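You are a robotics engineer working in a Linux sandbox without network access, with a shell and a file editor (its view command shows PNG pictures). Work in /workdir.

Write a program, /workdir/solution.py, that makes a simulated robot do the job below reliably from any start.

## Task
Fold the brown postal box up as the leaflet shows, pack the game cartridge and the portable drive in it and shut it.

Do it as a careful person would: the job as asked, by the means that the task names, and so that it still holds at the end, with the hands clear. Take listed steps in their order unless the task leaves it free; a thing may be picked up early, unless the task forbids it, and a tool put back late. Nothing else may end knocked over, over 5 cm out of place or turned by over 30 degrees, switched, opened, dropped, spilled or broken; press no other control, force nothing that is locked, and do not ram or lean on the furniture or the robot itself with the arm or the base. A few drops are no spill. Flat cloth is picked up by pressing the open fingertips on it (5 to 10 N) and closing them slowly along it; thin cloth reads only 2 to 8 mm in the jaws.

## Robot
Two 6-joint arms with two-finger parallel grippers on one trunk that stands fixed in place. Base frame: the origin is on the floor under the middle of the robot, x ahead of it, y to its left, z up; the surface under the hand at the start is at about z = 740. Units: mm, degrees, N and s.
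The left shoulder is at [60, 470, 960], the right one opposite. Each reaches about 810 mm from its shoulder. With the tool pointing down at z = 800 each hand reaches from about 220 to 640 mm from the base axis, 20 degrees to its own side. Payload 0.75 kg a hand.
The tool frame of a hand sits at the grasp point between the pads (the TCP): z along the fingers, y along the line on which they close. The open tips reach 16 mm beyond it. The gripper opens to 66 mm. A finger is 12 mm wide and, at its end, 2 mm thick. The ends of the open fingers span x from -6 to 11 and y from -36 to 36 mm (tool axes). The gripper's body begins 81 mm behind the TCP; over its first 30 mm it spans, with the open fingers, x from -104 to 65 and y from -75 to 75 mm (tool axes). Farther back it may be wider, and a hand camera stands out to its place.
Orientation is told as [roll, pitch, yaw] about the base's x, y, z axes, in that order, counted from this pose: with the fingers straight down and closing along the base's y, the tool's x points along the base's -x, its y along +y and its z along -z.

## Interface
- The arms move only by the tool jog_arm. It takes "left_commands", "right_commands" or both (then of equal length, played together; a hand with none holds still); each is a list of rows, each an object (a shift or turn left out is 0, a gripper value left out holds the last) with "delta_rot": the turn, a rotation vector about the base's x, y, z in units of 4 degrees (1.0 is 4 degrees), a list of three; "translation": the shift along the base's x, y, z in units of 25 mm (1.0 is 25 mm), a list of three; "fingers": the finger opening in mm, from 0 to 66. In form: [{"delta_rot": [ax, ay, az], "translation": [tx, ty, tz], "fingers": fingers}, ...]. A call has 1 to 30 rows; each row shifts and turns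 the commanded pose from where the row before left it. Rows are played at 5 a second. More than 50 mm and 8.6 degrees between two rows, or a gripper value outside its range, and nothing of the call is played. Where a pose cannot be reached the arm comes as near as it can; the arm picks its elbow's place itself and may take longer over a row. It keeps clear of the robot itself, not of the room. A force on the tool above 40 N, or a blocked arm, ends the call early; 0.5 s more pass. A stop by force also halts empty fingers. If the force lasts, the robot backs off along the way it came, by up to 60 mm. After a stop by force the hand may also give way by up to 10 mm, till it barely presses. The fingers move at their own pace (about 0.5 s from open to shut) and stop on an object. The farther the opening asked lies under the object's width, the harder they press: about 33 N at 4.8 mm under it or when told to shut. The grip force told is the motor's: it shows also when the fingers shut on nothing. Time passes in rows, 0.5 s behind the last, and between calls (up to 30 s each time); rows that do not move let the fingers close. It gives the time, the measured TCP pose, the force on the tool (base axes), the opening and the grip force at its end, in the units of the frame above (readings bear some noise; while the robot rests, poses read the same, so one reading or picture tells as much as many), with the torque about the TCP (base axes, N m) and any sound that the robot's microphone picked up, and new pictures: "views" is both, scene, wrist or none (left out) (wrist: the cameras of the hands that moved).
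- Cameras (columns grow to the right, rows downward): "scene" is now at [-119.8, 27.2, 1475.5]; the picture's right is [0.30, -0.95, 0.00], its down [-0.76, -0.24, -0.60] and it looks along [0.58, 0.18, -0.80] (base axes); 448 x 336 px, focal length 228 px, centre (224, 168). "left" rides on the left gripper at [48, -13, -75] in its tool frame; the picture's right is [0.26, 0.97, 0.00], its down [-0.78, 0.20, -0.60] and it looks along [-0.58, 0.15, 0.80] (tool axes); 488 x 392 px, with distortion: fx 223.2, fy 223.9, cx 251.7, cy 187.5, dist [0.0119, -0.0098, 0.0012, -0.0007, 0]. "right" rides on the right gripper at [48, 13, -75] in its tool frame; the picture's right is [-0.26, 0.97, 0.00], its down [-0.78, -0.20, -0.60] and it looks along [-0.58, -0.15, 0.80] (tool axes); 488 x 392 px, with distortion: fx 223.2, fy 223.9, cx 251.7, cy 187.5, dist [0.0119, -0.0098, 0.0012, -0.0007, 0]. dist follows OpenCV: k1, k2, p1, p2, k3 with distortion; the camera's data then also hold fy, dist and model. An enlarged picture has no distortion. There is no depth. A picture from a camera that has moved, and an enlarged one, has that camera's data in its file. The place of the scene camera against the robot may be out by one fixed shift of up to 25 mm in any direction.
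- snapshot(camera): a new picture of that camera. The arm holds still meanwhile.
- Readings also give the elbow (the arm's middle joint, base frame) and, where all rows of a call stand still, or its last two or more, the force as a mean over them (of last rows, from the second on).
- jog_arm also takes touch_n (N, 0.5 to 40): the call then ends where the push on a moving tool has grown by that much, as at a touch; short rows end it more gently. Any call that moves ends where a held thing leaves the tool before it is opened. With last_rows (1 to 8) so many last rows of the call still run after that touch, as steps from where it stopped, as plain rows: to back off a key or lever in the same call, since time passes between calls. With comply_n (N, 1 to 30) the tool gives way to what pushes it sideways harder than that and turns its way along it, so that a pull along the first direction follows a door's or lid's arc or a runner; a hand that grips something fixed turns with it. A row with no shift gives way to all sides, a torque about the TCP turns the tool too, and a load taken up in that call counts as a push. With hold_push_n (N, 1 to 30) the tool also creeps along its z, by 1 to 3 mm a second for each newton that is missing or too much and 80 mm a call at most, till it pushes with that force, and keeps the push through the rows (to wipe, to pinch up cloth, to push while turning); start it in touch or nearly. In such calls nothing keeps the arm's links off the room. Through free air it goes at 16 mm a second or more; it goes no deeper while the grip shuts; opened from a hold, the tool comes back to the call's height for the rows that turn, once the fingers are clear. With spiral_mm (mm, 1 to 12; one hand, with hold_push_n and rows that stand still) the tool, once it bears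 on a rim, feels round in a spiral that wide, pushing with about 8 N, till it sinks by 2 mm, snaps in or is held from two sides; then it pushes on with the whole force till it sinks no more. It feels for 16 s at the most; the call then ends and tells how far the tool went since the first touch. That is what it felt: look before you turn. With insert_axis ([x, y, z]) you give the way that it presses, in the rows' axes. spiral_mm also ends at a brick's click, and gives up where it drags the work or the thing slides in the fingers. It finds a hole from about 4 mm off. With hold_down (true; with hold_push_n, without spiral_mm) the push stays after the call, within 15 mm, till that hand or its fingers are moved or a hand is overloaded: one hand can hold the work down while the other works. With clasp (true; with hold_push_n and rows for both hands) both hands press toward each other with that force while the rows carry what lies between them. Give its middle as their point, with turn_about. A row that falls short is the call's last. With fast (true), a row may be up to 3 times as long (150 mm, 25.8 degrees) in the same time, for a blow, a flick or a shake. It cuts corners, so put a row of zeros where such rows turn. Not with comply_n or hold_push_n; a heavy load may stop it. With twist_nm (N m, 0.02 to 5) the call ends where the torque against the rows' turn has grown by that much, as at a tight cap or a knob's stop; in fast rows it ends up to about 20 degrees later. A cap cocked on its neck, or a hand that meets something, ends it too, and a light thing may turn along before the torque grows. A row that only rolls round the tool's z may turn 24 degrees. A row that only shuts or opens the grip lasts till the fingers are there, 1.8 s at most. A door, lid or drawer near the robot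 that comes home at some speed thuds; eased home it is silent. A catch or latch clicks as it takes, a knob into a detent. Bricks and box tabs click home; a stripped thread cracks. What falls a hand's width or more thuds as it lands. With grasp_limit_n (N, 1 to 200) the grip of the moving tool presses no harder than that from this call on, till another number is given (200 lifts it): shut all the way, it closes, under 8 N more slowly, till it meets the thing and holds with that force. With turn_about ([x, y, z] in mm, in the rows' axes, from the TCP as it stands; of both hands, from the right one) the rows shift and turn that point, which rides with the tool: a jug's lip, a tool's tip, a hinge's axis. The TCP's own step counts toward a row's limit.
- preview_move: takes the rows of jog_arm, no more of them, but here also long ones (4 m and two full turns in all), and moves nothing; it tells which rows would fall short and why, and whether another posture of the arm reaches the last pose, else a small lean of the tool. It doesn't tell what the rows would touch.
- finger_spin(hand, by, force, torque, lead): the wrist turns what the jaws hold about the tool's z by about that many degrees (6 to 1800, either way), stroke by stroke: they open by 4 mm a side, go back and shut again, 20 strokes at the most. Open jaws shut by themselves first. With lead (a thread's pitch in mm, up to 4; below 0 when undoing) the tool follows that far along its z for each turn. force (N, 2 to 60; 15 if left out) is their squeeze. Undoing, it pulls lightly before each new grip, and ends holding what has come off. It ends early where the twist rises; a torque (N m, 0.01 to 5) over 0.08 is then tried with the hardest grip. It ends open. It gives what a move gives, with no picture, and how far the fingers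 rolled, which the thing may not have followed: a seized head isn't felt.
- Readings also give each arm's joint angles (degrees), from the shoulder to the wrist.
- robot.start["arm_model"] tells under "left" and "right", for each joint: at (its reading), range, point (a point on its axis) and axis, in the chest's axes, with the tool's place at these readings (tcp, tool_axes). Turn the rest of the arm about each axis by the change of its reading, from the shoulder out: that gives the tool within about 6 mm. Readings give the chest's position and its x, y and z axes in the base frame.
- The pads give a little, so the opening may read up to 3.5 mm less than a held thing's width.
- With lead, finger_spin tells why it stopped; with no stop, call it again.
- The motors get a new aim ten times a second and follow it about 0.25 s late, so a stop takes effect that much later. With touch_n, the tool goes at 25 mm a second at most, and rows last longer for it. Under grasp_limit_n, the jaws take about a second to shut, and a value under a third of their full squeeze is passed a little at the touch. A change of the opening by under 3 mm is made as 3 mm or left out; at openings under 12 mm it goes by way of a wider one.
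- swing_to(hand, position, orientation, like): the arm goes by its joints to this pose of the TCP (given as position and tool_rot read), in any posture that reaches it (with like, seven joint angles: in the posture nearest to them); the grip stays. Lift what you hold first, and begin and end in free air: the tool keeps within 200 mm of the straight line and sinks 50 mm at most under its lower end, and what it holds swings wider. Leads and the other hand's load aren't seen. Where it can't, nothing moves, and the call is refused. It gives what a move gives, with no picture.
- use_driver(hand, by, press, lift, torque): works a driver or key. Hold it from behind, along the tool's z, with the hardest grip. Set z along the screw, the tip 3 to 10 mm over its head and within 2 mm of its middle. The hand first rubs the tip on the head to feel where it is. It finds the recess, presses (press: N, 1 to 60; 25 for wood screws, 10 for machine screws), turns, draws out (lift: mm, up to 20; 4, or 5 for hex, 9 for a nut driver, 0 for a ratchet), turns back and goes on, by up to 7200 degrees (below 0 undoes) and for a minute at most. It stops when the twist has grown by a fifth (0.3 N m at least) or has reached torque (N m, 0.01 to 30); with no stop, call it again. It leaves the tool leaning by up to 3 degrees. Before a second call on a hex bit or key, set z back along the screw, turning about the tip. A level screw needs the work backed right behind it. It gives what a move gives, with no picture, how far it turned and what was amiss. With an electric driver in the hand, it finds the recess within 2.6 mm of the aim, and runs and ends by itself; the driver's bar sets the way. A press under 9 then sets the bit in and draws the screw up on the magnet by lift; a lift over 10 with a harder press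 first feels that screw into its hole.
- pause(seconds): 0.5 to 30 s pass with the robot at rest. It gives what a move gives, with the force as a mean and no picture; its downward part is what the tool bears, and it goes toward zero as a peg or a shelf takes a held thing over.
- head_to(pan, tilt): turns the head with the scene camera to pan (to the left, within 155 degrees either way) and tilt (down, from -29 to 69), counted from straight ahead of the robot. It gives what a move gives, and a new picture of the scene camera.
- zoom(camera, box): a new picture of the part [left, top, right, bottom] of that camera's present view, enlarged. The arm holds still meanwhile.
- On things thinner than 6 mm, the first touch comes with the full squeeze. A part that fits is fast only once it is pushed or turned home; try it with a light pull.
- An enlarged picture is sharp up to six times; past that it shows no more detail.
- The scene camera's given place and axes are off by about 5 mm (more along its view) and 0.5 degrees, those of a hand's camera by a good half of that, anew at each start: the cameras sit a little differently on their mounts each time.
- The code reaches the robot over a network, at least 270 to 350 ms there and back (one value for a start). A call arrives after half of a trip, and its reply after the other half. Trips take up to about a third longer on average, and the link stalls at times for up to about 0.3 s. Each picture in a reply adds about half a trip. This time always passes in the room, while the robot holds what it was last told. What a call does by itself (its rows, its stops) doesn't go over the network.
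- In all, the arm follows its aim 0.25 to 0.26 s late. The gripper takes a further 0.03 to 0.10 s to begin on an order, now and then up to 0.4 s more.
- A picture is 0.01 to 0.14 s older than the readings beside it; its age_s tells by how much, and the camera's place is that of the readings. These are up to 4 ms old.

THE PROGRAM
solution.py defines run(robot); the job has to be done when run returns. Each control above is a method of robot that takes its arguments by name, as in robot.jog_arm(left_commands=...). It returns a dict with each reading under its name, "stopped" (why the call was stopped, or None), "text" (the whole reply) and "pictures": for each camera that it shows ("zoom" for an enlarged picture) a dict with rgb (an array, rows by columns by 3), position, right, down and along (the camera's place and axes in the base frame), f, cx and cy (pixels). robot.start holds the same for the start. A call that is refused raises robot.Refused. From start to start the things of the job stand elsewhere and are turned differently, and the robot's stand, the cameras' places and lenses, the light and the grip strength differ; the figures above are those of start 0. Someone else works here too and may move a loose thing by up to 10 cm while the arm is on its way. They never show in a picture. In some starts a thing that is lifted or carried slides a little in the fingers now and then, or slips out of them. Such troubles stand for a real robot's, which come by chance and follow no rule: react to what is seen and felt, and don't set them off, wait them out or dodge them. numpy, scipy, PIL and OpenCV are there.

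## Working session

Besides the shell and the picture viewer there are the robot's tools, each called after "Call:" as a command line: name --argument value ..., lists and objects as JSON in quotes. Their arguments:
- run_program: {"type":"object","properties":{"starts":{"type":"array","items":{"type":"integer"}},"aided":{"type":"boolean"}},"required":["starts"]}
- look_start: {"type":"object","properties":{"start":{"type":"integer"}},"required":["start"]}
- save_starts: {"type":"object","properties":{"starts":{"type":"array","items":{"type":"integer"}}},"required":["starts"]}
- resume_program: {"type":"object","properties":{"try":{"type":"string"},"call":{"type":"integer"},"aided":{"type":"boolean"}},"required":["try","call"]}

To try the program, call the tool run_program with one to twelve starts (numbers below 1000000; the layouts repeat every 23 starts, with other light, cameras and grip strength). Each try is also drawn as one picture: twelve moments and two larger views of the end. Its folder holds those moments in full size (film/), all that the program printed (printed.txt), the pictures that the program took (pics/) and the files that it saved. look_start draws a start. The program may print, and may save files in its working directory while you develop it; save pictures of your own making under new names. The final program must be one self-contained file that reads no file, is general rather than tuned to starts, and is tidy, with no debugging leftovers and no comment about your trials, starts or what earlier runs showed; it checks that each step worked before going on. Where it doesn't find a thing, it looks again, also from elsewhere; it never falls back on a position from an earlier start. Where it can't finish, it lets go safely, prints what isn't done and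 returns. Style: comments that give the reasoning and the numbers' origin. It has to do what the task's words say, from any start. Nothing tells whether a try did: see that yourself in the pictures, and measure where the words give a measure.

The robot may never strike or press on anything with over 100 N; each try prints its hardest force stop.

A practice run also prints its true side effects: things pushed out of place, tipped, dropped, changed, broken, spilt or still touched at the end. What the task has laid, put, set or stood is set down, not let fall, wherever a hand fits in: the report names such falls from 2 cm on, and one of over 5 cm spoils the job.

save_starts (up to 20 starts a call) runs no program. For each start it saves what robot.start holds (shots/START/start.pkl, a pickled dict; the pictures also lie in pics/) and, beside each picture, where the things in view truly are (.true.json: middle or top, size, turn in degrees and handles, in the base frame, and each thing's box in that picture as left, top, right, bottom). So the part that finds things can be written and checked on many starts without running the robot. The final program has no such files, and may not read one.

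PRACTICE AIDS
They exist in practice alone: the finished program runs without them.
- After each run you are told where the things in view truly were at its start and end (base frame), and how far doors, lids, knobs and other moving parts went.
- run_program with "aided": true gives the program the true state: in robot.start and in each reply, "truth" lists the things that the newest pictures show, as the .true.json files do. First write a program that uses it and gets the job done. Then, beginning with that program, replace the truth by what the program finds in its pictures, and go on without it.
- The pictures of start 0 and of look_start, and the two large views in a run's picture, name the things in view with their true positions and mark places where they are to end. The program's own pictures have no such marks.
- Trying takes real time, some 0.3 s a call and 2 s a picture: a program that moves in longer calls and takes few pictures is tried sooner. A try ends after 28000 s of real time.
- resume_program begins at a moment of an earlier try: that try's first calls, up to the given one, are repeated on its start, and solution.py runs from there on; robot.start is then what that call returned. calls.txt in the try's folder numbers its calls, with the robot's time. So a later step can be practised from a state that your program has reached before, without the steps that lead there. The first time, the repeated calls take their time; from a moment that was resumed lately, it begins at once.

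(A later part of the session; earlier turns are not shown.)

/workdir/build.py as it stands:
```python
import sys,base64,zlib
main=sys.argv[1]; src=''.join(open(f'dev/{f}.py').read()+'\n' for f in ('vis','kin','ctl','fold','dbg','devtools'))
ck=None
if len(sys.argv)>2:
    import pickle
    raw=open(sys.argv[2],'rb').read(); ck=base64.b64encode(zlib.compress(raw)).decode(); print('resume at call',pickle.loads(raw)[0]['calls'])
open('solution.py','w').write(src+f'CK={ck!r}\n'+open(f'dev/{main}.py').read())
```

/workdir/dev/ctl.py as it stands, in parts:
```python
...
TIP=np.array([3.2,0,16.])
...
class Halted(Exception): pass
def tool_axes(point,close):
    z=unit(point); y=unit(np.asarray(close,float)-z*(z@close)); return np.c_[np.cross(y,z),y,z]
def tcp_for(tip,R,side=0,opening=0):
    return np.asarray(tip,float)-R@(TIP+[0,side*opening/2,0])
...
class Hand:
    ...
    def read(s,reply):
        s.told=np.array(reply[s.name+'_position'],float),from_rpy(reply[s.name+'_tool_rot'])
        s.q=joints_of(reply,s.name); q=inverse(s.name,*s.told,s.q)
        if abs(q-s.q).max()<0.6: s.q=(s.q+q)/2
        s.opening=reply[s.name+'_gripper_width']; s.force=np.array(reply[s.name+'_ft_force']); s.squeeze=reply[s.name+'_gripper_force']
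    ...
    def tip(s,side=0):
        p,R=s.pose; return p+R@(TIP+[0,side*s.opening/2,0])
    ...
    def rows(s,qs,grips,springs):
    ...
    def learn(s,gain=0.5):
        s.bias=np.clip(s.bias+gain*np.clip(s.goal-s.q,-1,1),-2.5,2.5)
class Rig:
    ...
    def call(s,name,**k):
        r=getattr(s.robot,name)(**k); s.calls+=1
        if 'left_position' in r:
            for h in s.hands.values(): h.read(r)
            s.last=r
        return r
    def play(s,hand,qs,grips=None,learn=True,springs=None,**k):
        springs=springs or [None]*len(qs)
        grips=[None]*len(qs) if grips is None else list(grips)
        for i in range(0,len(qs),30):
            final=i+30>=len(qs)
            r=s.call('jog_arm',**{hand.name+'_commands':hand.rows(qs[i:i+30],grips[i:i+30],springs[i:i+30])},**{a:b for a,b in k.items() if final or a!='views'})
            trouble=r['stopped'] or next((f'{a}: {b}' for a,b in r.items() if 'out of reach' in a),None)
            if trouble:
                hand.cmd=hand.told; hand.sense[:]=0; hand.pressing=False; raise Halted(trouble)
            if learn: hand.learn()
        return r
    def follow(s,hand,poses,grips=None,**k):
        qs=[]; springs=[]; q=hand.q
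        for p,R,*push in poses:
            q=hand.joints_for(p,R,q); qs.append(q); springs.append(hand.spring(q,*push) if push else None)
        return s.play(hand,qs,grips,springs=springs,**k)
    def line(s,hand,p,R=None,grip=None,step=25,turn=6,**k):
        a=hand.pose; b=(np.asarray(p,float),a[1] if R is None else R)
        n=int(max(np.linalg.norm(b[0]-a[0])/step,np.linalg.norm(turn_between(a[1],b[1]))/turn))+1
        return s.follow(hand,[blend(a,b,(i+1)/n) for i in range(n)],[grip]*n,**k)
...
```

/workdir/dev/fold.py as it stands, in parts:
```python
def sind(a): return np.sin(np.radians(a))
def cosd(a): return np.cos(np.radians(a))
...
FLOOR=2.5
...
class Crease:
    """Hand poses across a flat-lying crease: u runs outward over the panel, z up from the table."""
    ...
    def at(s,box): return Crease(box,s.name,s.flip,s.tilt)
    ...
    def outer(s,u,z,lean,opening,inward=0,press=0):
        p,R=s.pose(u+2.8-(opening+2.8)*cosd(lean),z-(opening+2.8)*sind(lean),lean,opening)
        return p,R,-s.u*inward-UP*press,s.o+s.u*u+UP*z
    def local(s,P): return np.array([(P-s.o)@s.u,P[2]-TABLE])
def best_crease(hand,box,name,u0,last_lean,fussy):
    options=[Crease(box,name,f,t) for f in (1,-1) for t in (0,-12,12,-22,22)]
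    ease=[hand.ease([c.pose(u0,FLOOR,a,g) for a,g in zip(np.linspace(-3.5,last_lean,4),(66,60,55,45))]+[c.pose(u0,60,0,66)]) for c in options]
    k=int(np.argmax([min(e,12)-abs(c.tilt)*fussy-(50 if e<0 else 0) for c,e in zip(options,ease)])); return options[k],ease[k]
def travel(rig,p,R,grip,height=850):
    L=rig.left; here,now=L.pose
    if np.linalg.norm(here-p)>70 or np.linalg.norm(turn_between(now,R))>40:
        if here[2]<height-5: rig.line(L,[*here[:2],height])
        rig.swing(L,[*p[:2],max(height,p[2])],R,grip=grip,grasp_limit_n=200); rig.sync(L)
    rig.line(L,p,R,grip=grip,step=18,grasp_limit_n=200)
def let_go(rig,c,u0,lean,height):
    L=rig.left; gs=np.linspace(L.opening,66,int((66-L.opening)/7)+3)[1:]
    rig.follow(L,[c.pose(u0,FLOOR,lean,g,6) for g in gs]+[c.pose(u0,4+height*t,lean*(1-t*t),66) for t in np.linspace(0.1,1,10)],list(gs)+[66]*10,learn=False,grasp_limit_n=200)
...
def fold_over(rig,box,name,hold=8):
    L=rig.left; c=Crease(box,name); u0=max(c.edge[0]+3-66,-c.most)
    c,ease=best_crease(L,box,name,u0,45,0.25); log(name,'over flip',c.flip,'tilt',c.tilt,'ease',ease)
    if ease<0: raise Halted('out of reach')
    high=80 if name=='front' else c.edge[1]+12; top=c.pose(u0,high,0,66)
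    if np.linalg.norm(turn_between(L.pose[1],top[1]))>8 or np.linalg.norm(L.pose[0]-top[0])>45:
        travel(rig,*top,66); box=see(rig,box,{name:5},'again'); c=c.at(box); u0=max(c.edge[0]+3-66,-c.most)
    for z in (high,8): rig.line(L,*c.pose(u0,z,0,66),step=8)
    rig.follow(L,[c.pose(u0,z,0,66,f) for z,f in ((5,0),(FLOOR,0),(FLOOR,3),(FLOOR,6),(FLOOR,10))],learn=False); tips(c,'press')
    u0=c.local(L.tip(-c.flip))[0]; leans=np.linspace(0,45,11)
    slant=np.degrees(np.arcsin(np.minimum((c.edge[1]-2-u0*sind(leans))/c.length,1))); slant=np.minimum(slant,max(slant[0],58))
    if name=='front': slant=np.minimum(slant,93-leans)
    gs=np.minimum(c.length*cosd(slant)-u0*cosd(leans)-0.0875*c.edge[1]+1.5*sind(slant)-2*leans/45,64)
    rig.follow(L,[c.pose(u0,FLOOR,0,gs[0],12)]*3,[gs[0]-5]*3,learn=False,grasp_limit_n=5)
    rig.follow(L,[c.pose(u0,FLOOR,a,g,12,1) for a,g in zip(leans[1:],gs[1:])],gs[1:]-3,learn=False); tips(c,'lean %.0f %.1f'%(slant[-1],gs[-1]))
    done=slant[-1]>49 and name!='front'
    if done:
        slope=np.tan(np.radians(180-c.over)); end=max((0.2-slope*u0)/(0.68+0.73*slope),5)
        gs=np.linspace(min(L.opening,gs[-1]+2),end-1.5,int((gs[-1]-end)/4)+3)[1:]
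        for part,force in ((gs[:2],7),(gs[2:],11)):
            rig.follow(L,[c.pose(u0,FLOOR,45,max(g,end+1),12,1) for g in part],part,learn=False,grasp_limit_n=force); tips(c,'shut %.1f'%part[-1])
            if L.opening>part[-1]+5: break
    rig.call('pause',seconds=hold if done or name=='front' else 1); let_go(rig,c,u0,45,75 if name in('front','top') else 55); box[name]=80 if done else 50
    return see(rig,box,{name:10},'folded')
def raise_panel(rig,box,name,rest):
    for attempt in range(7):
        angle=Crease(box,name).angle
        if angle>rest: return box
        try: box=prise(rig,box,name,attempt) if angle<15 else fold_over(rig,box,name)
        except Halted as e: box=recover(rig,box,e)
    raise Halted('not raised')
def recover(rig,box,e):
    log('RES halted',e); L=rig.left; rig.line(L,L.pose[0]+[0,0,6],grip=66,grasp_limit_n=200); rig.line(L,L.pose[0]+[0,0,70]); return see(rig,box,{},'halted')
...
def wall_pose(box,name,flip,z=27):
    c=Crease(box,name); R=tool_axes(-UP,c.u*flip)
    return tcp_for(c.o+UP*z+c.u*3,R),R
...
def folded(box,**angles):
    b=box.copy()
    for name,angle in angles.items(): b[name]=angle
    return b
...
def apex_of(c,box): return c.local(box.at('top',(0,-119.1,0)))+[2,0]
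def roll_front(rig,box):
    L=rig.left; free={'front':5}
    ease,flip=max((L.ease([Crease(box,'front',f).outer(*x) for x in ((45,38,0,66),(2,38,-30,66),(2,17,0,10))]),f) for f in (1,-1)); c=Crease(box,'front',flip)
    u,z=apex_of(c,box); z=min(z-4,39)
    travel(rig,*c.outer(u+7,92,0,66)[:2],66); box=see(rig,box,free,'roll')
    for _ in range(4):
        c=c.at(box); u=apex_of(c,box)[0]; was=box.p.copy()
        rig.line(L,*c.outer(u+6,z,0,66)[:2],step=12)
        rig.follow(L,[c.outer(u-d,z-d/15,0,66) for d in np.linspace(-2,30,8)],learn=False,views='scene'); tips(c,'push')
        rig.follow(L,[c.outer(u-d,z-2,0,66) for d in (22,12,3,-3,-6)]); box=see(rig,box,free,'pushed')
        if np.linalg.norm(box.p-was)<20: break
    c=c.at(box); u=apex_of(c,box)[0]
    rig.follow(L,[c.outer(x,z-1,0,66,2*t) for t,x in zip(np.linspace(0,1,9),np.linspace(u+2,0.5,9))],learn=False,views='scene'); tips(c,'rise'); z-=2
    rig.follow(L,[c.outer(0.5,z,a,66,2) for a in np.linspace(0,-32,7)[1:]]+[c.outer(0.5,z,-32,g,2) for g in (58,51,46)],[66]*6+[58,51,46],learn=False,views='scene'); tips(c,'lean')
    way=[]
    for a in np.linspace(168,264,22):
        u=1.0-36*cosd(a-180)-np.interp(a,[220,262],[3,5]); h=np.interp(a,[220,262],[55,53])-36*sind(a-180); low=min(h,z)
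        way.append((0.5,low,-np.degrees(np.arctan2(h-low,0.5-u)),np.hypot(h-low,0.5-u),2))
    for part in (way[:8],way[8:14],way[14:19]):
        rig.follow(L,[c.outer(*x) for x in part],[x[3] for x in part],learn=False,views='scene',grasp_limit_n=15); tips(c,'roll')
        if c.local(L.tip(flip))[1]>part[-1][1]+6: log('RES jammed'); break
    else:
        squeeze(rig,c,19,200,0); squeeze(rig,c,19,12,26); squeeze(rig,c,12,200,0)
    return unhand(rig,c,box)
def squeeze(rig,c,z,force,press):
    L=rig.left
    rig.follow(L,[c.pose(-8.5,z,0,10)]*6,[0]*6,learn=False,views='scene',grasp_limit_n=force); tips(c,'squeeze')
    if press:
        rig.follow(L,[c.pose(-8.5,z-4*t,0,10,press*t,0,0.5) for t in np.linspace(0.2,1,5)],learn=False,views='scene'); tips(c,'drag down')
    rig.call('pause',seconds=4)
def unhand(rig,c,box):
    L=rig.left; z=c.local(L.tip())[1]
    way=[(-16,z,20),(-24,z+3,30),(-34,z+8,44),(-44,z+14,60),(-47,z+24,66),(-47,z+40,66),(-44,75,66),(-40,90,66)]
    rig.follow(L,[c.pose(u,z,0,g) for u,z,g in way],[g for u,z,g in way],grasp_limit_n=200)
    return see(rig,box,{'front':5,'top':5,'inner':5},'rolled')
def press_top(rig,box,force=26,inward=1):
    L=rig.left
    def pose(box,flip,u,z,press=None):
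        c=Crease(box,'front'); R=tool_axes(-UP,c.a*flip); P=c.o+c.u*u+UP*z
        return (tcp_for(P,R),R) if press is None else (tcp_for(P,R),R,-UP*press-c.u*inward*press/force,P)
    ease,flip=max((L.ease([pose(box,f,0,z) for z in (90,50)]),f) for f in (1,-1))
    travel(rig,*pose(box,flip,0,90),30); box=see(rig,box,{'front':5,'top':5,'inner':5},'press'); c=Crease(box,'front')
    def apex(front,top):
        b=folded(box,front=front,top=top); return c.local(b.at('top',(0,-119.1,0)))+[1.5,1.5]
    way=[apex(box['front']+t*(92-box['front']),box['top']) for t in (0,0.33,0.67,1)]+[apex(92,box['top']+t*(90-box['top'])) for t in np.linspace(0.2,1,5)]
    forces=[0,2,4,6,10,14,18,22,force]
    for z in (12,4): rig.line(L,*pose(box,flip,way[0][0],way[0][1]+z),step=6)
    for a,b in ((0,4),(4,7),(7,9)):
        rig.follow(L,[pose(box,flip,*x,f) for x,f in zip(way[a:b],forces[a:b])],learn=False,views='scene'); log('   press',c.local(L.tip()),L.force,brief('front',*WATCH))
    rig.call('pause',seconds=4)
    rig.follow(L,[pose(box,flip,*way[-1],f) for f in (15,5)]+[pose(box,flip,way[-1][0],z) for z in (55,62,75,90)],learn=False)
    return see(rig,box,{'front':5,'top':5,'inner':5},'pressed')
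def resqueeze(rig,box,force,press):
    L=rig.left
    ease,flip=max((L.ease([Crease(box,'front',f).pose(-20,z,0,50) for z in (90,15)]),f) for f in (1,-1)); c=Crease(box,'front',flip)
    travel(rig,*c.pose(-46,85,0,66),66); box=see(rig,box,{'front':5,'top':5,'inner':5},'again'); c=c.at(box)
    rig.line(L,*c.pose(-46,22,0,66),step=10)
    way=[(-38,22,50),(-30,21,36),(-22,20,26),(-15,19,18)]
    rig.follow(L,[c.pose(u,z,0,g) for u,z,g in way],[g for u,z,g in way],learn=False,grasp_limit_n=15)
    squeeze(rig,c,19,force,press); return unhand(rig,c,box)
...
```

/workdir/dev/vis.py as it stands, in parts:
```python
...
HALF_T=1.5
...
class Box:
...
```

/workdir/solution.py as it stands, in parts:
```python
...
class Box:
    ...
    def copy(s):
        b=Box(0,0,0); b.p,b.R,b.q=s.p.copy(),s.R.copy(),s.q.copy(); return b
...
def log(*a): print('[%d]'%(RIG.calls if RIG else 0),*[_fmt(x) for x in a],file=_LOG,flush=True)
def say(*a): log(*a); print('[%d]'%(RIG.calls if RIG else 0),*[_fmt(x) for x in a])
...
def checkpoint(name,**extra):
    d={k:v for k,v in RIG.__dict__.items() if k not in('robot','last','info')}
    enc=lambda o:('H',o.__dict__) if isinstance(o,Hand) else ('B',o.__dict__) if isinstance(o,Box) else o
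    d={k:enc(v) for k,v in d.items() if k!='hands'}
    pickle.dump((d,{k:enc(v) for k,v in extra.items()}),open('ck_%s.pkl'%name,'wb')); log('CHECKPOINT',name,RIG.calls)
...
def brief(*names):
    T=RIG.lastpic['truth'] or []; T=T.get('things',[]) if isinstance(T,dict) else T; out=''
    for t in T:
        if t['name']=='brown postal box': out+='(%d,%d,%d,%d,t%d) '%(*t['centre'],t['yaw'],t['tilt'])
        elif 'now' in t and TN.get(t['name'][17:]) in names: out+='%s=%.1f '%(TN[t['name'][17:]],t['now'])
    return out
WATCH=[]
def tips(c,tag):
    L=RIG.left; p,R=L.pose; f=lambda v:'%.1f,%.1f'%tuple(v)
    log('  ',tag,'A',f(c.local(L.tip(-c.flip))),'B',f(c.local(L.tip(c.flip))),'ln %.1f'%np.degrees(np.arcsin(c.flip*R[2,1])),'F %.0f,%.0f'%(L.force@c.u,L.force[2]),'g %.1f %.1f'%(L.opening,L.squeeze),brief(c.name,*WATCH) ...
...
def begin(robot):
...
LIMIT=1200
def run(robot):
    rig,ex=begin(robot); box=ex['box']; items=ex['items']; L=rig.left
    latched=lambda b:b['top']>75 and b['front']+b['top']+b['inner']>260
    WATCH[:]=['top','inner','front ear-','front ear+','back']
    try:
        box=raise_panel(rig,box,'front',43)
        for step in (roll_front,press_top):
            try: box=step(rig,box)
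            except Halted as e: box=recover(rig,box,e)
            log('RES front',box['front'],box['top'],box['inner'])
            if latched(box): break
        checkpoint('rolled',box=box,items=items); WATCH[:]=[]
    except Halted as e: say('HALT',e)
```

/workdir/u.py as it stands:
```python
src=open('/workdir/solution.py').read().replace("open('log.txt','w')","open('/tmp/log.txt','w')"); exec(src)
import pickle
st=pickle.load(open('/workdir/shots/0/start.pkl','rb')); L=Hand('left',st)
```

```bash
cd /workdir && python3 - <<'E'
s=open('dev/ctl.py').read()
a=s.index('    def play('); b=s.index('    def follow(')
s=s[:a]+'''    def play(s,hand,qs,grips=None,learn=True,springs=None,carrying=False,**k):
        springs=springs or [None]*len(qs)
        grips=[None]*len(qs) if grips is None else list(grips); i=0
        while i<len(qs):
            part=slice(i,i+30); final=i+30>=len(qs)
            r=s.call('jog_arm',**{hand.name+'_commands':hand.rows(qs[part],grips[part],springs[part])},**{a:b for a,b in k.items() if final or a!='views'})
            trouble=r['stopped'] or next((f'{a}: {b}' for a,b in r.items() if 'out of reach' in a),None)
            if trouble:
                hand.cmd=hand.told; hand.sense[:]=0; hand.pressing=False; row=re.search(r'row (\\d+)',trouble)
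                if carrying or 'left the tool' not in trouble or not row: raise Halted(trouble)
                log('   slipped on',row[1]); i+=max(int(row[1])-1,1)
            else:
                i+=30
                if learn: hand.learn()
        return r
'''+s[b:]
open('dev/ctl.py','w').write('import re\n'+s)
s=open('dev/fold.py').read()
a=s.index("    if done:\n        slope"); b=s.index('def raise_panel(')
s=s[:a]+'''    if done:
        gs=np.linspace(min(L.opening,gs[-1]+2),6,8)[1:]
        for part,force in ((gs[:2],7),(gs[2:],13)):
            rig.follow(L,[c.pose(u0,FLOOR,45,max(g,10),12,1) for g in part],part,learn=False,grasp_limit_n=force); tips(c,'shut %.1f'%part[-1])
            if L.opening>part[-1]+9: done=False; break
    if done and name=='top': flatten(rig,c); box['top'],box['inner']=10,92; return see(rig,box,{'top':5,'inner':10},'flattened')
    rig.call('pause',seconds=hold if done or name=='front' else 1); let_go(rig,c,u0,45,75 if name in('front','top') else 55); box[name if name!='top' else 'inner']=88 if done else 50
    return see(rig,box,{name:10},'folded')
def flatten(rig,c,force=22):
    L=rig.left; u,z=c.local(L.tip(c.flip))
    way=[(38,14,9.5,5),(30,18,9.5,6),(22,23,9,7),(15,29,8,8),(9,35,7,10),(3,40,6,13),(-3,44,5,17),(-5,44,5,force)]
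    rig.follow(L,[c.outer(u,z,a,g,0,f) for a,g,z,f in way],[w[1] for w in way],learn=False,grasp_limit_n=200,views='scene'); tips(c,'flatten')
    rig.call('pause',seconds=6)
    way=[(u,5,8),(u,9,0),(u+3,17,0),(u+9,26,0),(2,35,0),(12,45,0),(16,60,0),(16,78,0)]
    rig.follow(L,[c.outer(u,z,0,66,0,f) for u,z,f in way],[66]*len(way),learn=False)
'''+s[b:]
a=s.index('def roll_front('); b=s.index('def squeeze(')
s=s[:a]+'''def back_up(rig,box):
    L=rig.left; free={'front':5}
    def pose(c,flip,u,z):
        R=tool_axes(-UP,c.a*flip); return tcp_for(c.o+c.u*(u+4.75)+UP*z,R),R
    c=Crease(box,'front'); ease,flip=max((L.ease([pose(c,f,u,z) for u,z in((45,90),(0,45))]),f) for f in (1,-1))
    u,z=apex_of(c,box); z-=4
    travel(rig,*pose(c,flip,u+9,92),40); box=see(rig,box,free,'roll')
    for _ in range(4):
        c=c.at(box); u=apex_of(c,box)[0]; was=box.p.copy()
        rig.line(L,*pose(c,flip,u+8,z),step=12)
        rig.follow(L,[pose(c,flip,u-d,z-d/15) for d in np.linspace(-2,28,8)]+[pose(c,flip,u-d,z-2) for d in (20,10,2,-4,-8)]); box=see(rig,box,free,'pushed')
        if np.linalg.norm(box.p-was)<18: break
    return box
'''+s[b:]
a=s.index('def press_top('); b=s.index('def resqueeze(')
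s=s[:a]+'''def press_top(rig,box,force=26,inward=3):
    L=rig.left
    def pose(box,flip,u,z,press=None):
        c=Crease(box,'front'); R=tool_axes(-UP,c.a*flip); P=c.o+c.u*u+UP*z
        return (tcp_for(P,R),R) if press is None else (tcp_for(P,R),R,-UP*press-c.u*min(inward,press/2),P)
    ease,flip=max((L.ease([pose(box,f,u,z) for u,z in((45,90),(0,45))]),f) for f in (1,-1)); c=Crease(box,'front')
    def apex(front,top): return c.local(folded(box,front=front,top=top).at('top',(0,-119.1,0)))+[0,1.5]
    start=apex(box['front'],box['top'])
    if np.linalg.norm(L.pose[0]-pose(box,flip,*start)[0])>45: travel(rig,*pose(box,flip,start[0],90),40); box=see(rig,box,{'front':5,'top':5,'inner':5},'press'); c=c.at(box)
    else: rig.line(L,L.pose[0]+UP*26,step=9)
    way=[apex(box['front']+t*(91-box['front']),box['top']) for t in np.linspace(0,1,7)]+[apex(91,box['top']+t*(90-box['top']))+[2.5*t,0] for t in np.linspace(0.2,1,5)]
    forces=[1,2,3,4,4,5,6,10,14,18,22,force]
    rig.line(L,*pose(box,flip,way[0][0],way[0][1]+10),step=9)
    for a,b in ((0,7),(7,9),(9,12)):
        rig.follow(L,[pose(box,flip,*x,f) for x,f in zip(way[a:b],forces[a:b])],learn=False,views='scene'); log('   press',c.local(L.tip()),L.force,brief('front',*WATCH))
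    rig.call('pause',seconds=4)
    rig.follow(L,[pose(box,flip,*way[-1],f) for f in (15,5)]+[pose(box,flip,way[-1][0],z) for z in (55,62,75,90)],learn=False)
    return see(rig,box,{'front':5,'top':5,'inner':5},'pressed')
'''+s[b:]
open('dev/fold.py','w').write(s)
E
cat > dev/p5.py <<'E'
LIMIT=1200
def upright(rig,box,name):
    L=rig.left; flip=max((L.ease([wall_pose(box,name,f)]),f) for f in (1,-1))[1]
    travel(rig,*wall_pose(box,name,flip,75),36); c=Crease(box,name)
    for z in (52,27): rig.line(L,*wall_pose(box,name,flip,z),step=9)
    rig.follow(L,[wall_pose(box,name,flip)]*3,[0]*3,grasp_limit_n=25)
    rig.follow(L,[wall_pose(box,name,flip,z) for z in (27,27,27,40,58,75)],[36]*6,grasp_limit_n=200)
    return see(rig,box,{name:5},'upright')
def run(robot):
    rig,ex=begin(robot); box=ex['box']; items=ex['items']; L=rig.left
    latched=lambda b:b['top']>75 and b['front']+b['top']+b['inner']>260
    WATCH[:]=['top','inner','front ear-','front ear+','side-','side+']
    try:
        box=upright(rig,box,'side+')
        global see
        old=see
        def see(rig,box,free,tag):
            b=old(rig,box,free,tag)
            if tag=='again': b['front']=0
            return b
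        box['front']=0; box=fold_over(rig,box,'top'); see=old
        box=raise_panel(rig,box,'front',43); box=back_up(rig,box)
        for step in (press_top,lambda r,b:press_top(r,b,30,5)):
            try: box=step(rig,box)
            except Halted as e: box=recover(rig,box,e)
            log('RES front',box['front'],box['top'],box['inner'])
            if latched(box): break
        checkpoint('rolled',box=box,items=items); WATCH[:]=[]
    except Halted as e: say('HALT',e)
E
python3 - <<'E'
s=open('/workdir/dev/p5.py').read()
s=s.replace("        global see\n","").replace("def run(robot):\n","def run(robot):\n    global see\n")
open('/workdir/dev/p5.py','w').write(s)
E
python3 build.py p5 runs/052_start16/ck_front.pkl && python3 -m py_compile solution.py
```

```text
resume at call 209
```

Call:
resume_program --try "runs/052_start16" --call 209 --aided true

```text
start 16: the program ran to its end; ended at 590 s after 68 calls; force stops 0; side effects: none; picture: runs/057_start16/film.png
truly, at the start (base frame, mm): brown postal box middle [317.0, 251.0, 741.0], turned -84.0 degrees; game cartridge middle [335.0, 34.0, 748.0], turned -109.0 degrees; brown postal box inside top [319.0, 251.0, 743.0], turned -84.0 degrees; portable drive middle [608.0, 94.0, 748.0], turned 127.0 degrees; brown postal box left side middle [306.0, 361.0, 741.0], turned to 0.0 degrees (shut 90.0, open 0.0); brown postal box left back ear middle [394.0, 369.0, 741.0], turned to 0.0 degrees (shut 90.0, open 0.0); left lock ring middle [439.0, -820.0, 774.0], turned -90.0 degrees; new stick module middle [439.0, -820.0, 775.0], turned -89.0 degrees; brown postal box left front ear middle [217.0, 352.0, 741.0], turned to -0.0 degrees (shut 90.0, open 0.0); brown postal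 box left lid wing middle [481.0, 367.0, 741.0], turned to 0.0 degrees (shut 90.0, open 0.0); gamepad faceplate middle [445.0, -840.0, 776.0], turned -90.0 degrees; modular gamepad shell middle [428.0, -840.0, 761.0], turned -90.0 degrees; right lock ring middle [439.0, -860.0, 774.0], turned -90.0 degrees; right stick module middle [439.0, -860.0, 775.0], turned -91.0 degrees; brown postal box back wall middle [405.0, 259.0, 741.0], turned to -0.0 degrees (shut 90.0, open 0.0); brown postal box front wall middle [229.0, 242.0, 741.0], turned to -0.0 degrees (shut 90.0, open 0.0)
truly, at the end (base frame, mm): brown postal box middle [409.0, 360.0, 742.0], turned -3.0 degrees; game cartridge middle [335.0, 34.0, 748.0], turned -109.0 degrees; brown postal box inside top [409.0, 361.0, 743.0], turned -3.0 degrees; portable drive middle [608.0, 94.0, 748.0], turned 127.0 degrees; brown postal box inner wall middle [405.0, 282.0, 798.0], turned to 93.7 degrees (shut 90.0, open 0.0); brown postal box front wall middle [404.0, 281.0, 761.0], turned to 52.4 degrees (shut 90.0, open 0.0); brown postal box left front ear middle [346.0, 301.0, 768.0], turned to 87.7 degrees (shut 90.0, open 0.0); brown postal box right front ear middle [465.0, 294.0, 768.0], turned to 87.5 degrees (shut 90.0, open 0.0); brown postal box left side middle [321.0, 365.0, 766.0], turned to 85.7 degrees (shut 90.0, open 0.0); brown postal box right side middle [498.0, 354.0, 766.0], turned to 84.9 degrees (shut 90.0, open 0.0); brown postal box left back ear middle [352.0, 425.0, 767.0], turned to 87.8 degrees (shut 90.0, open 0.0); brown postal box back wall middle [414.0, 448.0, 742.0], turned to -0.0 degrees (shut 90.0, open 0.0); brown postal box lid middle [419.0, 531.0, 742.0], turned to 0.0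 degrees (shut 90.0, open 0.0); brown postal box left lid wing middle [320.0, 539.0, 742.0], turned to 0.2 degrees (shut 90.0, open 0.0); brown postal box right lid wing middle [519.0, 527.0, 742.0], turned to 0.3 degrees (shut 90.0, open 0.0); brown postal box lid flap middle [424.0, 609.0, 742.0], turned to -0.1 degrees (shut 90.0, open 0.0)
truly, parts that move: brown postal box left side turns from 90 (shut) to 0 (open) degrees: 0 at the start, 0 to 90.7 on the way, 85.7 at the end; brown postal box left back ear turns from 90 (shut) to 0 (open) degrees: 0 at the start, 0 to 87.8 on the way, 87.8 at the end; brown postal box left front ear turns from 90 (shut) to 0 (open) degrees: -0 at the start, -0 to 98 on the way, 87.7 at the end; brown postal box left lid wing turns from 90 (shut) to 0 (open) degrees: 0 at the start, 0 to 0.2 on the way, 0.2 at the end; brown postal box back wall turns from 90 (shut) to 0 (open) degrees: -0 at the start, -1.4 to 0.1 on the way, -0 at the end; brown postal box front wall turns from 90 (shut) to 0 (open) degrees: -0 at the start, -0 to 91 on the way, 52.4 at the end; brown postal box inner wall turns from 90 (shut) to 0 (open) degrees: 88 at the start, 87.8 to 155.4 on the way, 93.7 at the end; brown postal box right front ear turns from 90 (shut) to 0 (open) degrees: 88.9 at the start, 87.5 to 96.9 on the way, 87.5 at the end
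```

```bash
cd /workdir && cut -c1-250 runs/057_start16/log.txt
```

```text
[218] see upright 225 0.92 [408.6 335.5] -0.5 | T (407,336,742,0,t0) side+=84.9 back ear+=87.7 front ear+=88.9 inner=88.0 front=20.3 front ear-=88.1 side-=85.6 
[218] top over flip -1 tilt 0 ease 21.49
[223] see again 225 0.81 [408.  337.3] -0.2 | T (407,336,742,0,t0) inner=88.0 front=20.3 front ear+=88.9 front ear-=88.1 side+=84.9 side-=85.6 back ear+=87.7 
[226]    press A -30.3,2.0 B 35.5,2.6 ln 0.6 F -2,10 g 65.9 0.2 
[228]    lean 77 26.9 A -32.4,3.4 B -15.4,18.7 ln 41.9 F 6,15 g 22.9 0.0 
[229]    shut 18.1 A -32.3,3.5 B -20.8,13.9 ln 42.2 F 7,16 g 15.5 0.1 
[230]    shut 6.0 A -31.9,3.7 B -24.8,10.2 ln 42.6 F 6,18 g 9.7 14.0 
[231]    flatten A -63.3,9.1 B -19.4,5.6 ln -4.6 F -1,20 g 44.1 0.7 (405,348,749,-1,t6) inner=155.4 front ear+=88.7 front ear-=87.9 side+=84.7 side-=85.5 
[234] see flattened 225 0.49 [403.6 363.5] 1.3 | T (403,363,742,1,t0) inner=93.2 front=13.4 front ear+=88.7 front ear-=87.9 side+=84.7 side-=85.5 back ear+=87.7 
[236] see above 261 0.52 [403.2 362.8] 1.2 | T (403,363,742,1,t0) inner=93.2 front=13.4 front ear+=88.7 front ear-=87.9 side+=84.7 side-=85.5 back ear+=87.7 back ear-=87.8 
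[239]    down A -8.7,2.7 B 56.1,-0.9 ln -3.2 F -3,21 g 64.9 0.1 
[240]    close A -4.0,2.0 B 56.0,-1.1 ln -2.9 F 5,15 g 60.1 4.6 
[241]    lift A -4.7,3.9 B 32.0,35.4 ln 40.4 F 11,25 g 48.7 13.5 
[244] see prised 229 0.51 [407.  367.5] -3.1 | T (407,368,742,-3,t0) inner=93.4 front=31.7 front ear+=88.6 front ear-=87.8 side+=84.6 side-=85.4 back ear+=87.6 back ear-=87.8 
[244] RES front S 14 tilt 0 HELD 45 60.1>48.7/13.5 rest 31.8
[244] front over flip -1 tilt 0 ease 20.76
[247]    press A -15.1,2.4 B 50.8,2.6 ln 0.1 F -2,14 g 65.9 0.0 
[249]    lean 44 47.1 A -15.2,4.5 B 16.5,33.1 ln 41.9 F 7,17 g 42.8 0.1 
[252] see folded 142 0.57 [405.6 369.1] -3.6 | T (406,369,742,-4,t0) inner=93.2 front=52.0 side+=84.1 side-=84.6 back ear+=87.6 back ear-=87.8 
[257] see roll 111 0.71 [406.8 370.2] -3.7 | T (406,369,742,-4,t0) inner=93.2 front=52.0 side-=84.6 side+=84.1 back ear+=87.6 
[260] see pushed 61 1.00 [407.3 377.4] -3.3 | T (407,377,742,-3,t0) inner=93.2 front=52.1 side-=84.6 side+=84.1 back ear+=87.6 
[263]    press [-7.7 57.7] [ 7.1 -6.7  1.1] (407,377,741,-3,t0) top=3.0 inner=103.3 front=90.6 side-=84.6 
[264]    press [-8.4 57.4] [ 5.  -8.6 12.2] (407,377,741,-3,t0) top=5.0 inner=103.3 front=90.9 side-=84.5 
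[265]    press [-9. 57.] [-1.8 -4.3 35.3] (407,377,741,-3,t0) top=6.4 inner=105.1 front=91.0 side-=84.4 
[268] see pressed 282 0.40 [407.3 376.6] -3.1 | T (407,377,741,-3,t0) inner=93.7 front=52.4 front ear+=89.3 front ear-=88.6 side+=84.2 side-=84.6 back ear+=87.6 back ear-=87.8 
[268] RES front 52.40 1.60 93.70
[270] see press 168 0.52 [406.7 377.1] -3.2 | T (407,377,741,-3,t0) inner=93.7 front=52.4 side-=84.6 side+=84.2 back ear-=87.8 back ear+=87.6 
[272]    press [-6.3 57.9] [ 5.8 -8.6  2. ] (407,377,741,-3,t0) top=3.6 inner=106.1 front=90.7 side-=84.6 side+=84.5 
[273]    press [-28.1  52.6] [ 0.7 -1.2  6.6] (407,377,741,-3,t0) inner=107.7 top=3.2 front=76.0 side+=84.7 side-=84.5 
[274]    press [-33.7  38.9] [ 2.2 -1.2 11.1] (406,377,741,-3,t0) inner=123.1 top=4.2 front=82.3 side-=90.7 side+=90.8 
[277] see pressed 210 0.33 [410.3 359.6] -2.9 | T (409,360,742,-3,t0) inner=93.7 front=52.4 front ear-=87.7 front ear+=87.5 side-=85.7 side+=84.9 back ear-=87.8 
[277] RES front 52.40 1.60 93.70
[277] CHECKPOINT rolled 277
```

```bash
cd /workdir && python3 - <<'E'
s=open('dev/fold.py').read()
s=s.replace("""    if done and name=='top': flatten(rig,c); box['top'],box['inner']=10,92; return see(rig,box,{'top':5,'inner':10},'flattened')\n""","")
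a=s.index('def flatten('); b=s.index('def raise_panel(')
s=s[:a]+'''def flatten(rig,box,force=24):
    L=rig.left; flat=lambda b:folded(b,front=0); u0=-45
    c,ease=best_crease(L,flat(box),'top',u0,35,0.25)
    travel(rig,*c.pose(u0,70,0,66),66); box=see(rig,box,{'inner':5},'again'); c=c.at(flat(box))
    rig.line(L,*c.pose(u0,8,0,66),step=8)
    rig.follow(L,[c.pose(u0,z,0,66,f) for z,f in ((5,0),(FLOOR,0),(FLOOR,3),(FLOOR,6),(FLOOR,10))],learn=False); tips(c,'press')
    u0=c.local(L.tip(-c.flip))[0]
    def across(angle,radius=31):
        u,z=7+radius*cosd(angle)+1.5*sind(angle)-u0,radius*sind(angle)-1.5*cosd(angle)-2.5
        return np.degrees(np.arctan2(z,u)),min(np.hypot(u,z),66)
    start=box['top']+box['inner']; way=[across(a) for a in np.linspace(start-3,165,14)]
    way=[(a,66) for a in np.linspace(0,way[0][0],6)[1:-1]]+way
    rig.follow(L,[c.pose(u0,FLOOR,a,g,12,0.5) for a,g in way],[g for a,g in way],learn=False,grasp_limit_n=200,views='scene'); tips(c,'over')
    g=L.opening
    rig.follow(L,[c.pose(u0,FLOOR,a,g,f,0,share) for a,f,share in ((12,14,0.4),(8,17,0.7),(4,20,1),(0,force,1),(-3,force,1))],learn=False,views='scene'); tips(c,'flatten')
    rig.call('pause',seconds=5)
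    way=[(8,g,14,0.5)]+[(*across(a),10,0) for a in np.linspace(162,95,9)]+[(a,66,8,0) for a in (24,16,8,0)]
    rig.follow(L,[c.pose(u0,FLOOR,a,g,f,0,share) for a,g,f,share in way]+[c.pose(u0,z,0,66) for z in (4,10,22,38,55,75)],[w[1] for w in way]+[66]*6,learn=False)
    box['top'],box['inner']=10,92
    return see(rig,box,{'top':5,'inner':10},'flattened')
'''+s[b:]
old=open('dev/fold_052.py').read()
s=s.replace("def squeeze(",'''def roll_front(rig,box):
    L=rig.left; free={'front':5}
    ease,flip=max((L.ease([Crease(box,'front',f).outer(*x) for x in ((45,38,0,66),(2,38,-30,66),(2,17,0,10))]),f) for f in (1,-1)); c=Crease(box,'front',flip)
    u,z=apex_of(c,box); z=min(z-4,39)
    travel(rig,*c.outer(u+7,92,0,66)[:2],66); box=see(rig,box,free,'roll')
    for _ in range(4):
        c=c.at(box); u=apex_of(c,box)[0]; was=box.p.copy()
        rig.line(L,*c.outer(u+6,z,0,66)[:2],step=12)
        rig.follow(L,[c.outer(u-d,z-d/15,0,66) for d in np.linspace(-2,30,8)]+[c.outer(u-d,z-2,0,66) for d in (22,12,3,-3,-6)]); box=see(rig,box,free,'pushed')
        if np.linalg.norm(box.p-was)<20: break
    c=c.at(box); u=apex_of(c,box)[0]
    rig.follow(L,[c.outer(x,z-1,0,66,2*t) for t,x in zip(np.linspace(0,1,9),np.linspace(u+2,0.5,9))],learn=False,views='scene'); tips(c,'rise'); z-=2
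    rig.follow(L,[c.outer(0.5,z,a,66,2) for a in np.linspace(0,-32,7)[1:]]+[c.outer(0.5,z,-32,g,2) for g in (58,51,46)],[66]*6+[58,51,46],learn=False,views='scene'); tips(c,'lean')
    way=[]
    for a in np.linspace(168,264,22):
        u=1.0-36*cosd(a-180)-np.interp(a,[200,262],[1,5]); h=np.interp(a,[200,262],[55,53])-36*sind(a-180); low=min(h,z)
        way.append((0.5,low,-np.degrees(np.arctan2(h-low,0.5-u)),np.hypot(h-low,0.5-u),2))
    for part in (way[:8],way[8:14],way[14:19]):
        rig.follow(L,[c.outer(*x) for x in part],[x[3] for x in part],learn=False,views='scene',grasp_limit_n=15); tips(c,'roll')
        if c.local(L.tip(flip))[1]>part[-1][1]+6: log('RES jammed'); break
    else:
        squeeze(rig,c,19,200,0); squeeze(rig,c,19,12,26); squeeze(rig,c,12,200,0)
    return unhand(rig,c,box)
def squeeze(''')
s=s.replace("def press_top(rig,box,force=26,inward=3)","def press_top(rig,box,force=26,inward=0.5)")
open('dev/fold.py','w').write(s)
s=open('dev/p5.py').read()
a=s.index("        old=see"); b=s.index("            try: box=step")
s=s[:a]+'''        box=flatten(rig,box)
        box=raise_panel(rig,box,'front',43); box=back_up(rig,box)
        for step in ((press_top,roll_front,press_top) if box['top']>5 else (roll_front,press_top)):
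'''+s[b:]
open('dev/p5.py','w').write(s)
E
python3 build.py p5 runs/052_start16/ck_front.pkl && python3 -m py_compile solution.py
```

```text
resume at call 209
```

Call:
resume_program --try "runs/052_start16" --call 209 --aided true

```text
start 16: the program ran to its end; ended at 625 s after 83 calls; force stops 0; side effects: none; picture: runs/058_start16/film.png
truly, at the start (base frame, mm): brown postal box middle [317.0, 251.0, 741.0], turned -84.0 degrees; game cartridge middle [335.0, 34.0, 748.0], turned -109.0 degrees; brown postal box inside top [319.0, 251.0, 743.0], turned -84.0 degrees; portable drive middle [608.0, 94.0, 748.0], turned 127.0 degrees; brown postal box left side middle [306.0, 361.0, 741.0], turned to 0.0 degrees (shut 90.0, open 0.0); brown postal box left back ear middle [394.0, 369.0, 741.0], turned to 0.0 degrees (shut 90.0, open 0.0); left lock ring middle [439.0, -820.0, 774.0], turned -90.0 degrees; new stick module middle [439.0, -820.0, 775.0], turned -89.0 degrees; brown postal box left front ear middle [217.0, 352.0, 741.0], turned to -0.0 degrees (shut 90.0, open 0.0); brown postal box left lid wing middle [481.0, 367.0, 741.0], turned to 0.0 degrees (shut 90.0, open 0.0); gamepad faceplate middle [445.0, -840.0, 776.0], turned -90.0 degrees; modular gamepad shell middle [428.0, -840.0, 761.0], turned -90.0 degrees; right lock ring middle [439.0, -860.0, 774.0], turned -90.0 degrees; right stick module middle [439.0, -860.0, 775.0], turned -91.0 degrees; brown postal box back wall middle [405.0, 259.0, 741.0], turned to -0.0 degrees (shut 90.0, open 0.0); brown postal box front wall middle [229.0, 242.0, 741.0], turned to -0.0 degrees (shut 90.0, open 0.0)
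truly, at the end (base frame, mm): brown postal box middle [415.0, 375.0, 742.0], turned -6.0 degrees; game cartridge middle [335.0, 34.0, 748.0], turned -109.0 degrees; brown postal box inside top [415.0, 377.0, 743.0], turned -6.0 degrees; portable drive middle [608.0, 94.0, 748.0], turned 127.0 degrees; brown postal box inner wall middle [408.0, 301.0, 794.0], turned to 93.3 degrees (shut 90.0, open 0.0); brown postal box front wall middle [407.0, 296.0, 761.0], turned to 52.2 degrees (shut 90.0, open 0.0); brown postal box right front ear middle [468.0, 308.0, 768.0], turned to 88.5 degrees (shut 90.0, open 0.0); brown postal box left front ear middle [350.0, 320.0, 768.0], turned to 88.3 degrees (shut 90.0, open 0.0); brown postal box left side middle [327.0, 384.0, 766.0], turned to 85.7 degrees (shut 90.0, open 0.0); brown postal box right side middle [503.0, 366.0, 766.0], turned to 84.9 degrees (shut 90.0, open 0.0); brown postal box left back ear middle [360.0, 442.0, 767.0], turned to 87.7 degrees (shut 90.0, open 0.0); brown postal box back wall middle [424.0, 463.0, 742.0], turned to -0.0 degrees (shut 90.0, open 0.0); brown postal box lid middle [432.0, 545.0, 742.0], turned to 0.0 degrees (shut 90.0, open 0.0); brown postal box left lid wing middle [333.0, 558.0, 742.0], turned to 0.2 degrees (shut 90.0, open 0.0); brown postal box right lid wing middle [532.0, 538.0, 742.0], turned to 0.3 degrees (shut 90.0, open 0.0); network lead middle [312.0, -263.0, 743.0]
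truly, parts that move: brown postal box left side turns from 90 (shut) to 0 (open) degrees: 0 at the start, 0 to 90 on the way, 85.7 at the end; brown postal box left back ear turns from 90 (shut) to 0 (open) degrees: 0 at the start, 0 to 87.8 on the way, 87.7 at the end; brown postal box left front ear turns from 90 (shut) to 0 (open) degrees: -0 at the start, -0 to 89.6 on the way, 88.3 at the end; brown postal box left lid wing turns from 90 (shut) to 0 (open) degrees: 0 at the start, 0 to 0.2 on the way, 0.2 at the end; brown postal box back wall turns from 90 (shut) to 0 (open) degrees: -0 at the start, -1.1 to 1.6 on the way, -0 at the end; brown postal box front wall turns from 90 (shut) to 0 (open) degrees: -0 at the start, -0 to 90.6 on the way, 52.2 at the end; brown postal box inner wall turns from 90 (shut) to 0 (open) degrees: 88 at the start, 88 to 154.9 on the way, 93.3 at the end; brown postal box right front ear turns from 90 (shut) to 0 (open) degrees: 88.9 at the start, 88.5 to 89.8 on the way, 88.5 at the end
```

```bash
cd /workdir && cut -c1-230 runs/058_start16/log.txt
```

```text
[218] see upright 210 0.89 [405.5 335.6] -1.0 | T (404,336,742,-1,t0) side+=84.9 back ear+=87.7 front ear+=88.9 inner=88.0 front=20.3 front ear-=88.1 side-=85.6 
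[223] see again 245 0.74 [404.7 337.1] -0.9 | T (404,336,742,-1,t0) inner=88.0 front=20.3 front ear+=88.9 front ear-=88.1 side+=84.9 side-=85.6 back ear+=87.7 back ear-=87.8 
[225]    press A -46.3,1.6 B 19.6,1.8 ln 0.1 F -5,13 g 65.9 0.4 
[226]    over A -48.0,2.7 B -23.9,9.4 ln 15.5 F 1,5 g 25.0 2.3 (404,338,751,-1,t8) inner=154.9 front ear+=88.9 front ear-=88.0 side+=84.8 side-=85.6 
[227]    flatten A -49.4,5.7 B -26.4,4.3 ln -3.4 F -10,32 g 23.1 0.0 (404,339,751,-1,t9) inner=154.7 front ear+=88.9 front ear-=88.0 side+=84.8 side-=85.6 
[230] see flattened 249 0.52 [404.4 338.1] -1.2 | T (404,337,742,-1,t0) inner=92.8 front=11.0 front ear+=88.8 front ear-=88.0 side+=84.8 side-=85.5 back ear+=87.7 back ear-=87.8 
[232] see above 261 0.52 [404.3 337.8] -1.0 | T (404,337,742,-1,t0) inner=92.8 front=11.0 front ear+=88.8 front ear-=88.0 side+=84.8 side-=85.5 back ear+=87.7 back ear-=87.8 
[235]    down A -6.6,2.9 B 58.7,-0.1 ln -2.6 F -1,20 g 65.3 0.0 
[236]    close A -5.0,2.8 B 58.7,-0.0 ln -2.5 F 2,15 g 63.8 3.8 
[237]    lift A -6.6,5.0 B 30.0,37.0 ln 40.9 F 10,25 g 48.9 12.7 
[240] see prised 204 0.49 [407.8 344.4] -6.2 | T (408,345,742,-6,t0) inner=93.0 top=11.5 front=29.3 front ear+=88.7 front ear-=87.9 side+=84.7 side-=85.4 back ear+=87.6 back ear-=87.8 
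[240] RES front S 14 tilt 0 HELD 45 63.8>48.9/12.7 rest 30.8
[240] front over flip -1 tilt 0 ease 21.65
[243]    press A -16.0,3.0 B 49.9,3.3 ln 0.2 F -3,15 g 65.9 0.0 
[245]    lean 43 47.8 A -15.2,5.0 B 17.3,34.7 ln 42.3 F 6,19 g 44.1 0.1 
[248] see folded 145 0.56 [407.9 345.6] -6.9 | T (408,345,742,-7,t0) inner=92.9 top=11.5 front=51.3 side+=84.6 side-=85.4 back ear+=87.6 back ear-=87.8 
[253] see roll 111 0.73 [408.1 345.4] -6.7 | T (408,345,742,-7,t0) inner=92.9 top=11.5 front=51.3 side-=85.4 side+=84.6 back ear+=87.6 
[256] see pushed 43 1.00 [411.1 372.8] -6.4 | T (411,372,742,-6,t0) top=11.5 inner=92.8 front=49.0 side-=85.4 side+=84.6 back ear+=87.6 
[259] see pushed 62 1.00 [411.6 374.6] -6.1 | T (411,374,741,-6,t0) top=11.4 inner=92.8 front=51.4 side-=85.4 side+=84.6 back ear+=87.6 
[262]    press [-1.3 54.4] [ 7.3 -6.  -1.4] (411,374,741,-7,t0) inner=101.2 top=12.8 side-=85.5 side+=85.5 
[263]    press [-2.9 53.6] [-0.6 -1.9  8.1] (411,374,741,-7,t0) inner=103.4 top=13.1 side-=87.2 side+=87.7 
[264]    press [-3.6 51.7] [-1.5 -2.3 28.4] (411,374,742,-7,t0) inner=107.1 top=14.0 side-=89.8 side+=90.9 
[267] see pressed 253 0.22 [411.9 373.5] -6.1 | T (412,374,741,-6,t0) inner=93.3 front=51.4 front ear+=89.0 front ear-=88.3 side+=84.9 side-=85.7 back ear+=87.6 back ear-=87.8 
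[267] RES front 51.40 11.40 93.30
[271] see roll 166 0.70 [412.4 374.3] -6.1 | T (412,374,741,-6,t0) inner=93.3 top=12.0 side+=84.9 side-=85.7 back ear+=87.6 back ear-=87.8 
[274] see pushed 121 0.48 [413.3 376.3] -6.0 | T (413,375,742,-6,t0) inner=93.1 top=11.9 side+=84.8 side-=85.7 back ear+=87.6 back ear-=87.8 
[275]    rise A -63.8,38.7 B 2.1,38.1 ln -0.6 F 8,-3 g 65.9 0.8 (415,375,742,-6,t1) inner=93.0 top=11.9 front=90.5 side+=84.8 side-=85.6 
[276]    lean A -38.8,64.9 B 0.7,40.1 ln -32.2 F -1,4 g 46.6 1.6 (417,375,743,-5,t2) top=11.9 inner=93.0 front=90.6 side+=84.7 side-=85.6 
[277]    roll A -33.2,44.5 B 1.6,38.3 ln -10.0 F 8,-4 g 35.3 2.0 (416,375,742,-6,t1) top=12.5 inner=101.7 front=90.6 side+=84.7 side-=85.5 
[278]    roll A -24.4,32.9 B 2.7,32.8 ln -0.3 F 5,9 g 27.1 3.6 (415,375,741,-6,t0) top=15.7 inner=120.8 front=90.5 side+=84.9 side-=85.6 
[279]    roll A -18.0,28.0 B 2.2,27.9 ln -0.3 F 1,15 g 20.2 14.0 (416,375,741,-6,t0) inner=125.7 top=26.0 front=90.4 side+=86.2 side-=86.3 
[279] RES jammed
[281] see rolled 163 0.62 [415.7 373.7] -5.7 | T (415,374,741,-6,t0) inner=92.8 top=11.9 front=52.2 side-=85.5 side+=84.6 back ear-=87.7 back ear+=87.6 
[281] RES front 52.20 11.90 92.80
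[285] see press 143 0.58 [414.8 374. ] -5.6 | T (415,374,741,-6,t0) inner=92.8 top=11.9 front=52.2 side+=84.6 side-=85.5 back ear-=87.7 
[287]    press [-1.3 53.9] [ 8.2 -5.7 -2.6] (415,375,741,-6,t0) inner=100.5 top=13.5 side-=85.5 side+=85.4 
[288]    press [-3.4 53.7] [ 1.2 -3.2  8.9] (415,375,741,-6,t0) inner=101.8 top=13.7 side-=86.4 side+=86.7 
[289]    press [-3.7 51.3] [-3.4 -1.9 28.3] (415,375,742,-6,t1) inner=106.3 top=14.8 side-=89.7 side+=90.7 
[292] see pressed 240 0.31 [415.9 374.6] -6.4 | T (415,375,742,-6,t0) inner=93.3 front=52.2 front ear-=88.3 front ear+=88.5 side-=85.7 side+=84.9 back ear-=87.7 back ear+=87.6 
[292] RES front 52.20 11.90 93.30
[292] CHECKPOINT rolled 292
```

```bash
cd /workdir && python3 - <<'E'
s=open('dev/fold.py').read()
a=s.index('def back_up('); b=s.index('def roll_front(')
s=s[:a]+'''NOTCH=36
def notch(c,u,z,behind=9,press=0,inward=0):
    """One fingertip stands at (u, z); the other is 9 mm lower and `behind` mm farther out."""
    span=NOTCH+2.8; y=(c.a*c.flip*np.sqrt(span**2-behind**2-81)-c.u*behind+UP*9)/span
    R=tool_axes(-UP+y*y[2],y); Q=c.o+c.u*u+UP*z
    return Q-R@(TIP+[0,span/2,0]),R,-UP*press-c.u*inward,Q
def ridge(c,box,**angles): return c.local(folded(box,**angles).at('top',(0,-119.1,0)))+[0,HALF_T]
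def roll_over(rig,box,force=27):
    L=rig.left; free={'front':5}
    ease,flip=max((L.ease([notch(Crease(box,'front',f),u,z) for u,z in((45,90),(0,50))]),f) for f in (1,-1)); c=Crease(box,'front',flip)
    u,z=ridge(c,box); travel(rig,*notch(c,u+8,92)[:2],NOTCH); box=see(rig,box,free,'roll')
    for _ in range(4):
        c=c.at(box); u,z=ridge(c,box); was=box.p.copy()
        rig.line(L,*notch(c,u+7,z+4)[:2],step=12)
        rig.follow(L,[notch(c,u-d,z+4+max(d,0)/6)[:2] for d in np.r_[np.linspace(-2,26,8),18,10,2,-4,-7]]); box=see(rig,box,free,'pushed')
        if np.linalg.norm(box.p-was)<15: break
    c=c.at(box); ts=np.linspace(0,1,10)
    way=[notch(c,*ridge(c,box,front=box['front']+t*(91-box['front']))+[0,3-3*t],9,3*t,3*t) for t in ts]
    way+=[notch(c,*ridge(c,box,front=91),9,f,3) for f in (7,11)]
    rig.follow(L,way,learn=False,views='scene'); Q=lambda:c.local(L.tip(1)); log('   upright',Q(),c.local(L.tip(-1)),L.force,brief('front',*WATCH))
    for ts in ((0.15,0.3,0.45),(0.6,0.8,1,1)):
        rig.follow(L,[notch(c,*ridge(c,box,front=91,top=box['top']+t*(90-box['top']))+[1.5*t,0],9+6*min(2*t,1),11+(force-11)*min(1.5*t,1),4) for t in ts],learn=False,views='scene')
        log('   press',Q(),c.local(L.tip(-1)),L.force,brief('front',*WATCH))
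    rig.call('pause',seconds=4); u,z=ridge(c,box,front=91,top=90)
    rig.follow(L,[notch(c,u+1.5,z,15,f,f/7) for f in (15,5)]+[notch(c,u+1.5,h,15) for h in (55,62,75,90)],learn=False)
    return see(rig,box,{'front':5,'top':5,'inner':5},'pressed')
'''+s[b:]
open('dev/fold.py','w').write(s)
s=open('dev/p5.py').read()
s=s.replace("; box=back_up(rig,box)","").replace("((press_top,roll_front,press_top) if box['top']>5 else (roll_front,press_top))","(roll_over,roll_over)")
s=s.replace("        box=flatten(rig,box)\n","        box=flatten(rig,box); box['top']=11.5\n")
open('dev/p5.py','w').write(s)
E
python3 build.py p5 runs/052_start16/ck_front.pkl && python3 - <<'E'
exec(open('u.py').read())
b=Box(410,345,-6)
for n,a in (('front',52),('top',12),('inner',93)): b[n]=a
for f in (1,-1):
    c=Crease(b,'front',f); p,R,F,Q=notch(c,*ridge(c,b)); print(ridge(c,b),c.local(p+R@(TIP+[0,19.4,0])),c.local(p+R@(TIP+[0,-19.4,0])),L.ease([(p,R)]),R[:,2]@c.u,R[:,0]@c.u)
E
```

```text
resume at call 209
[32.7 47.2] [32.7 47.2] [41.7 38.2] 33.43436869733608 -0.05531350933803665 0.9711516606611091
[32.7 47.2] [32.7 47.2] [41.7 38.2] 18.262910595463723 -0.05531350933803666 -0.9711516606611093
```

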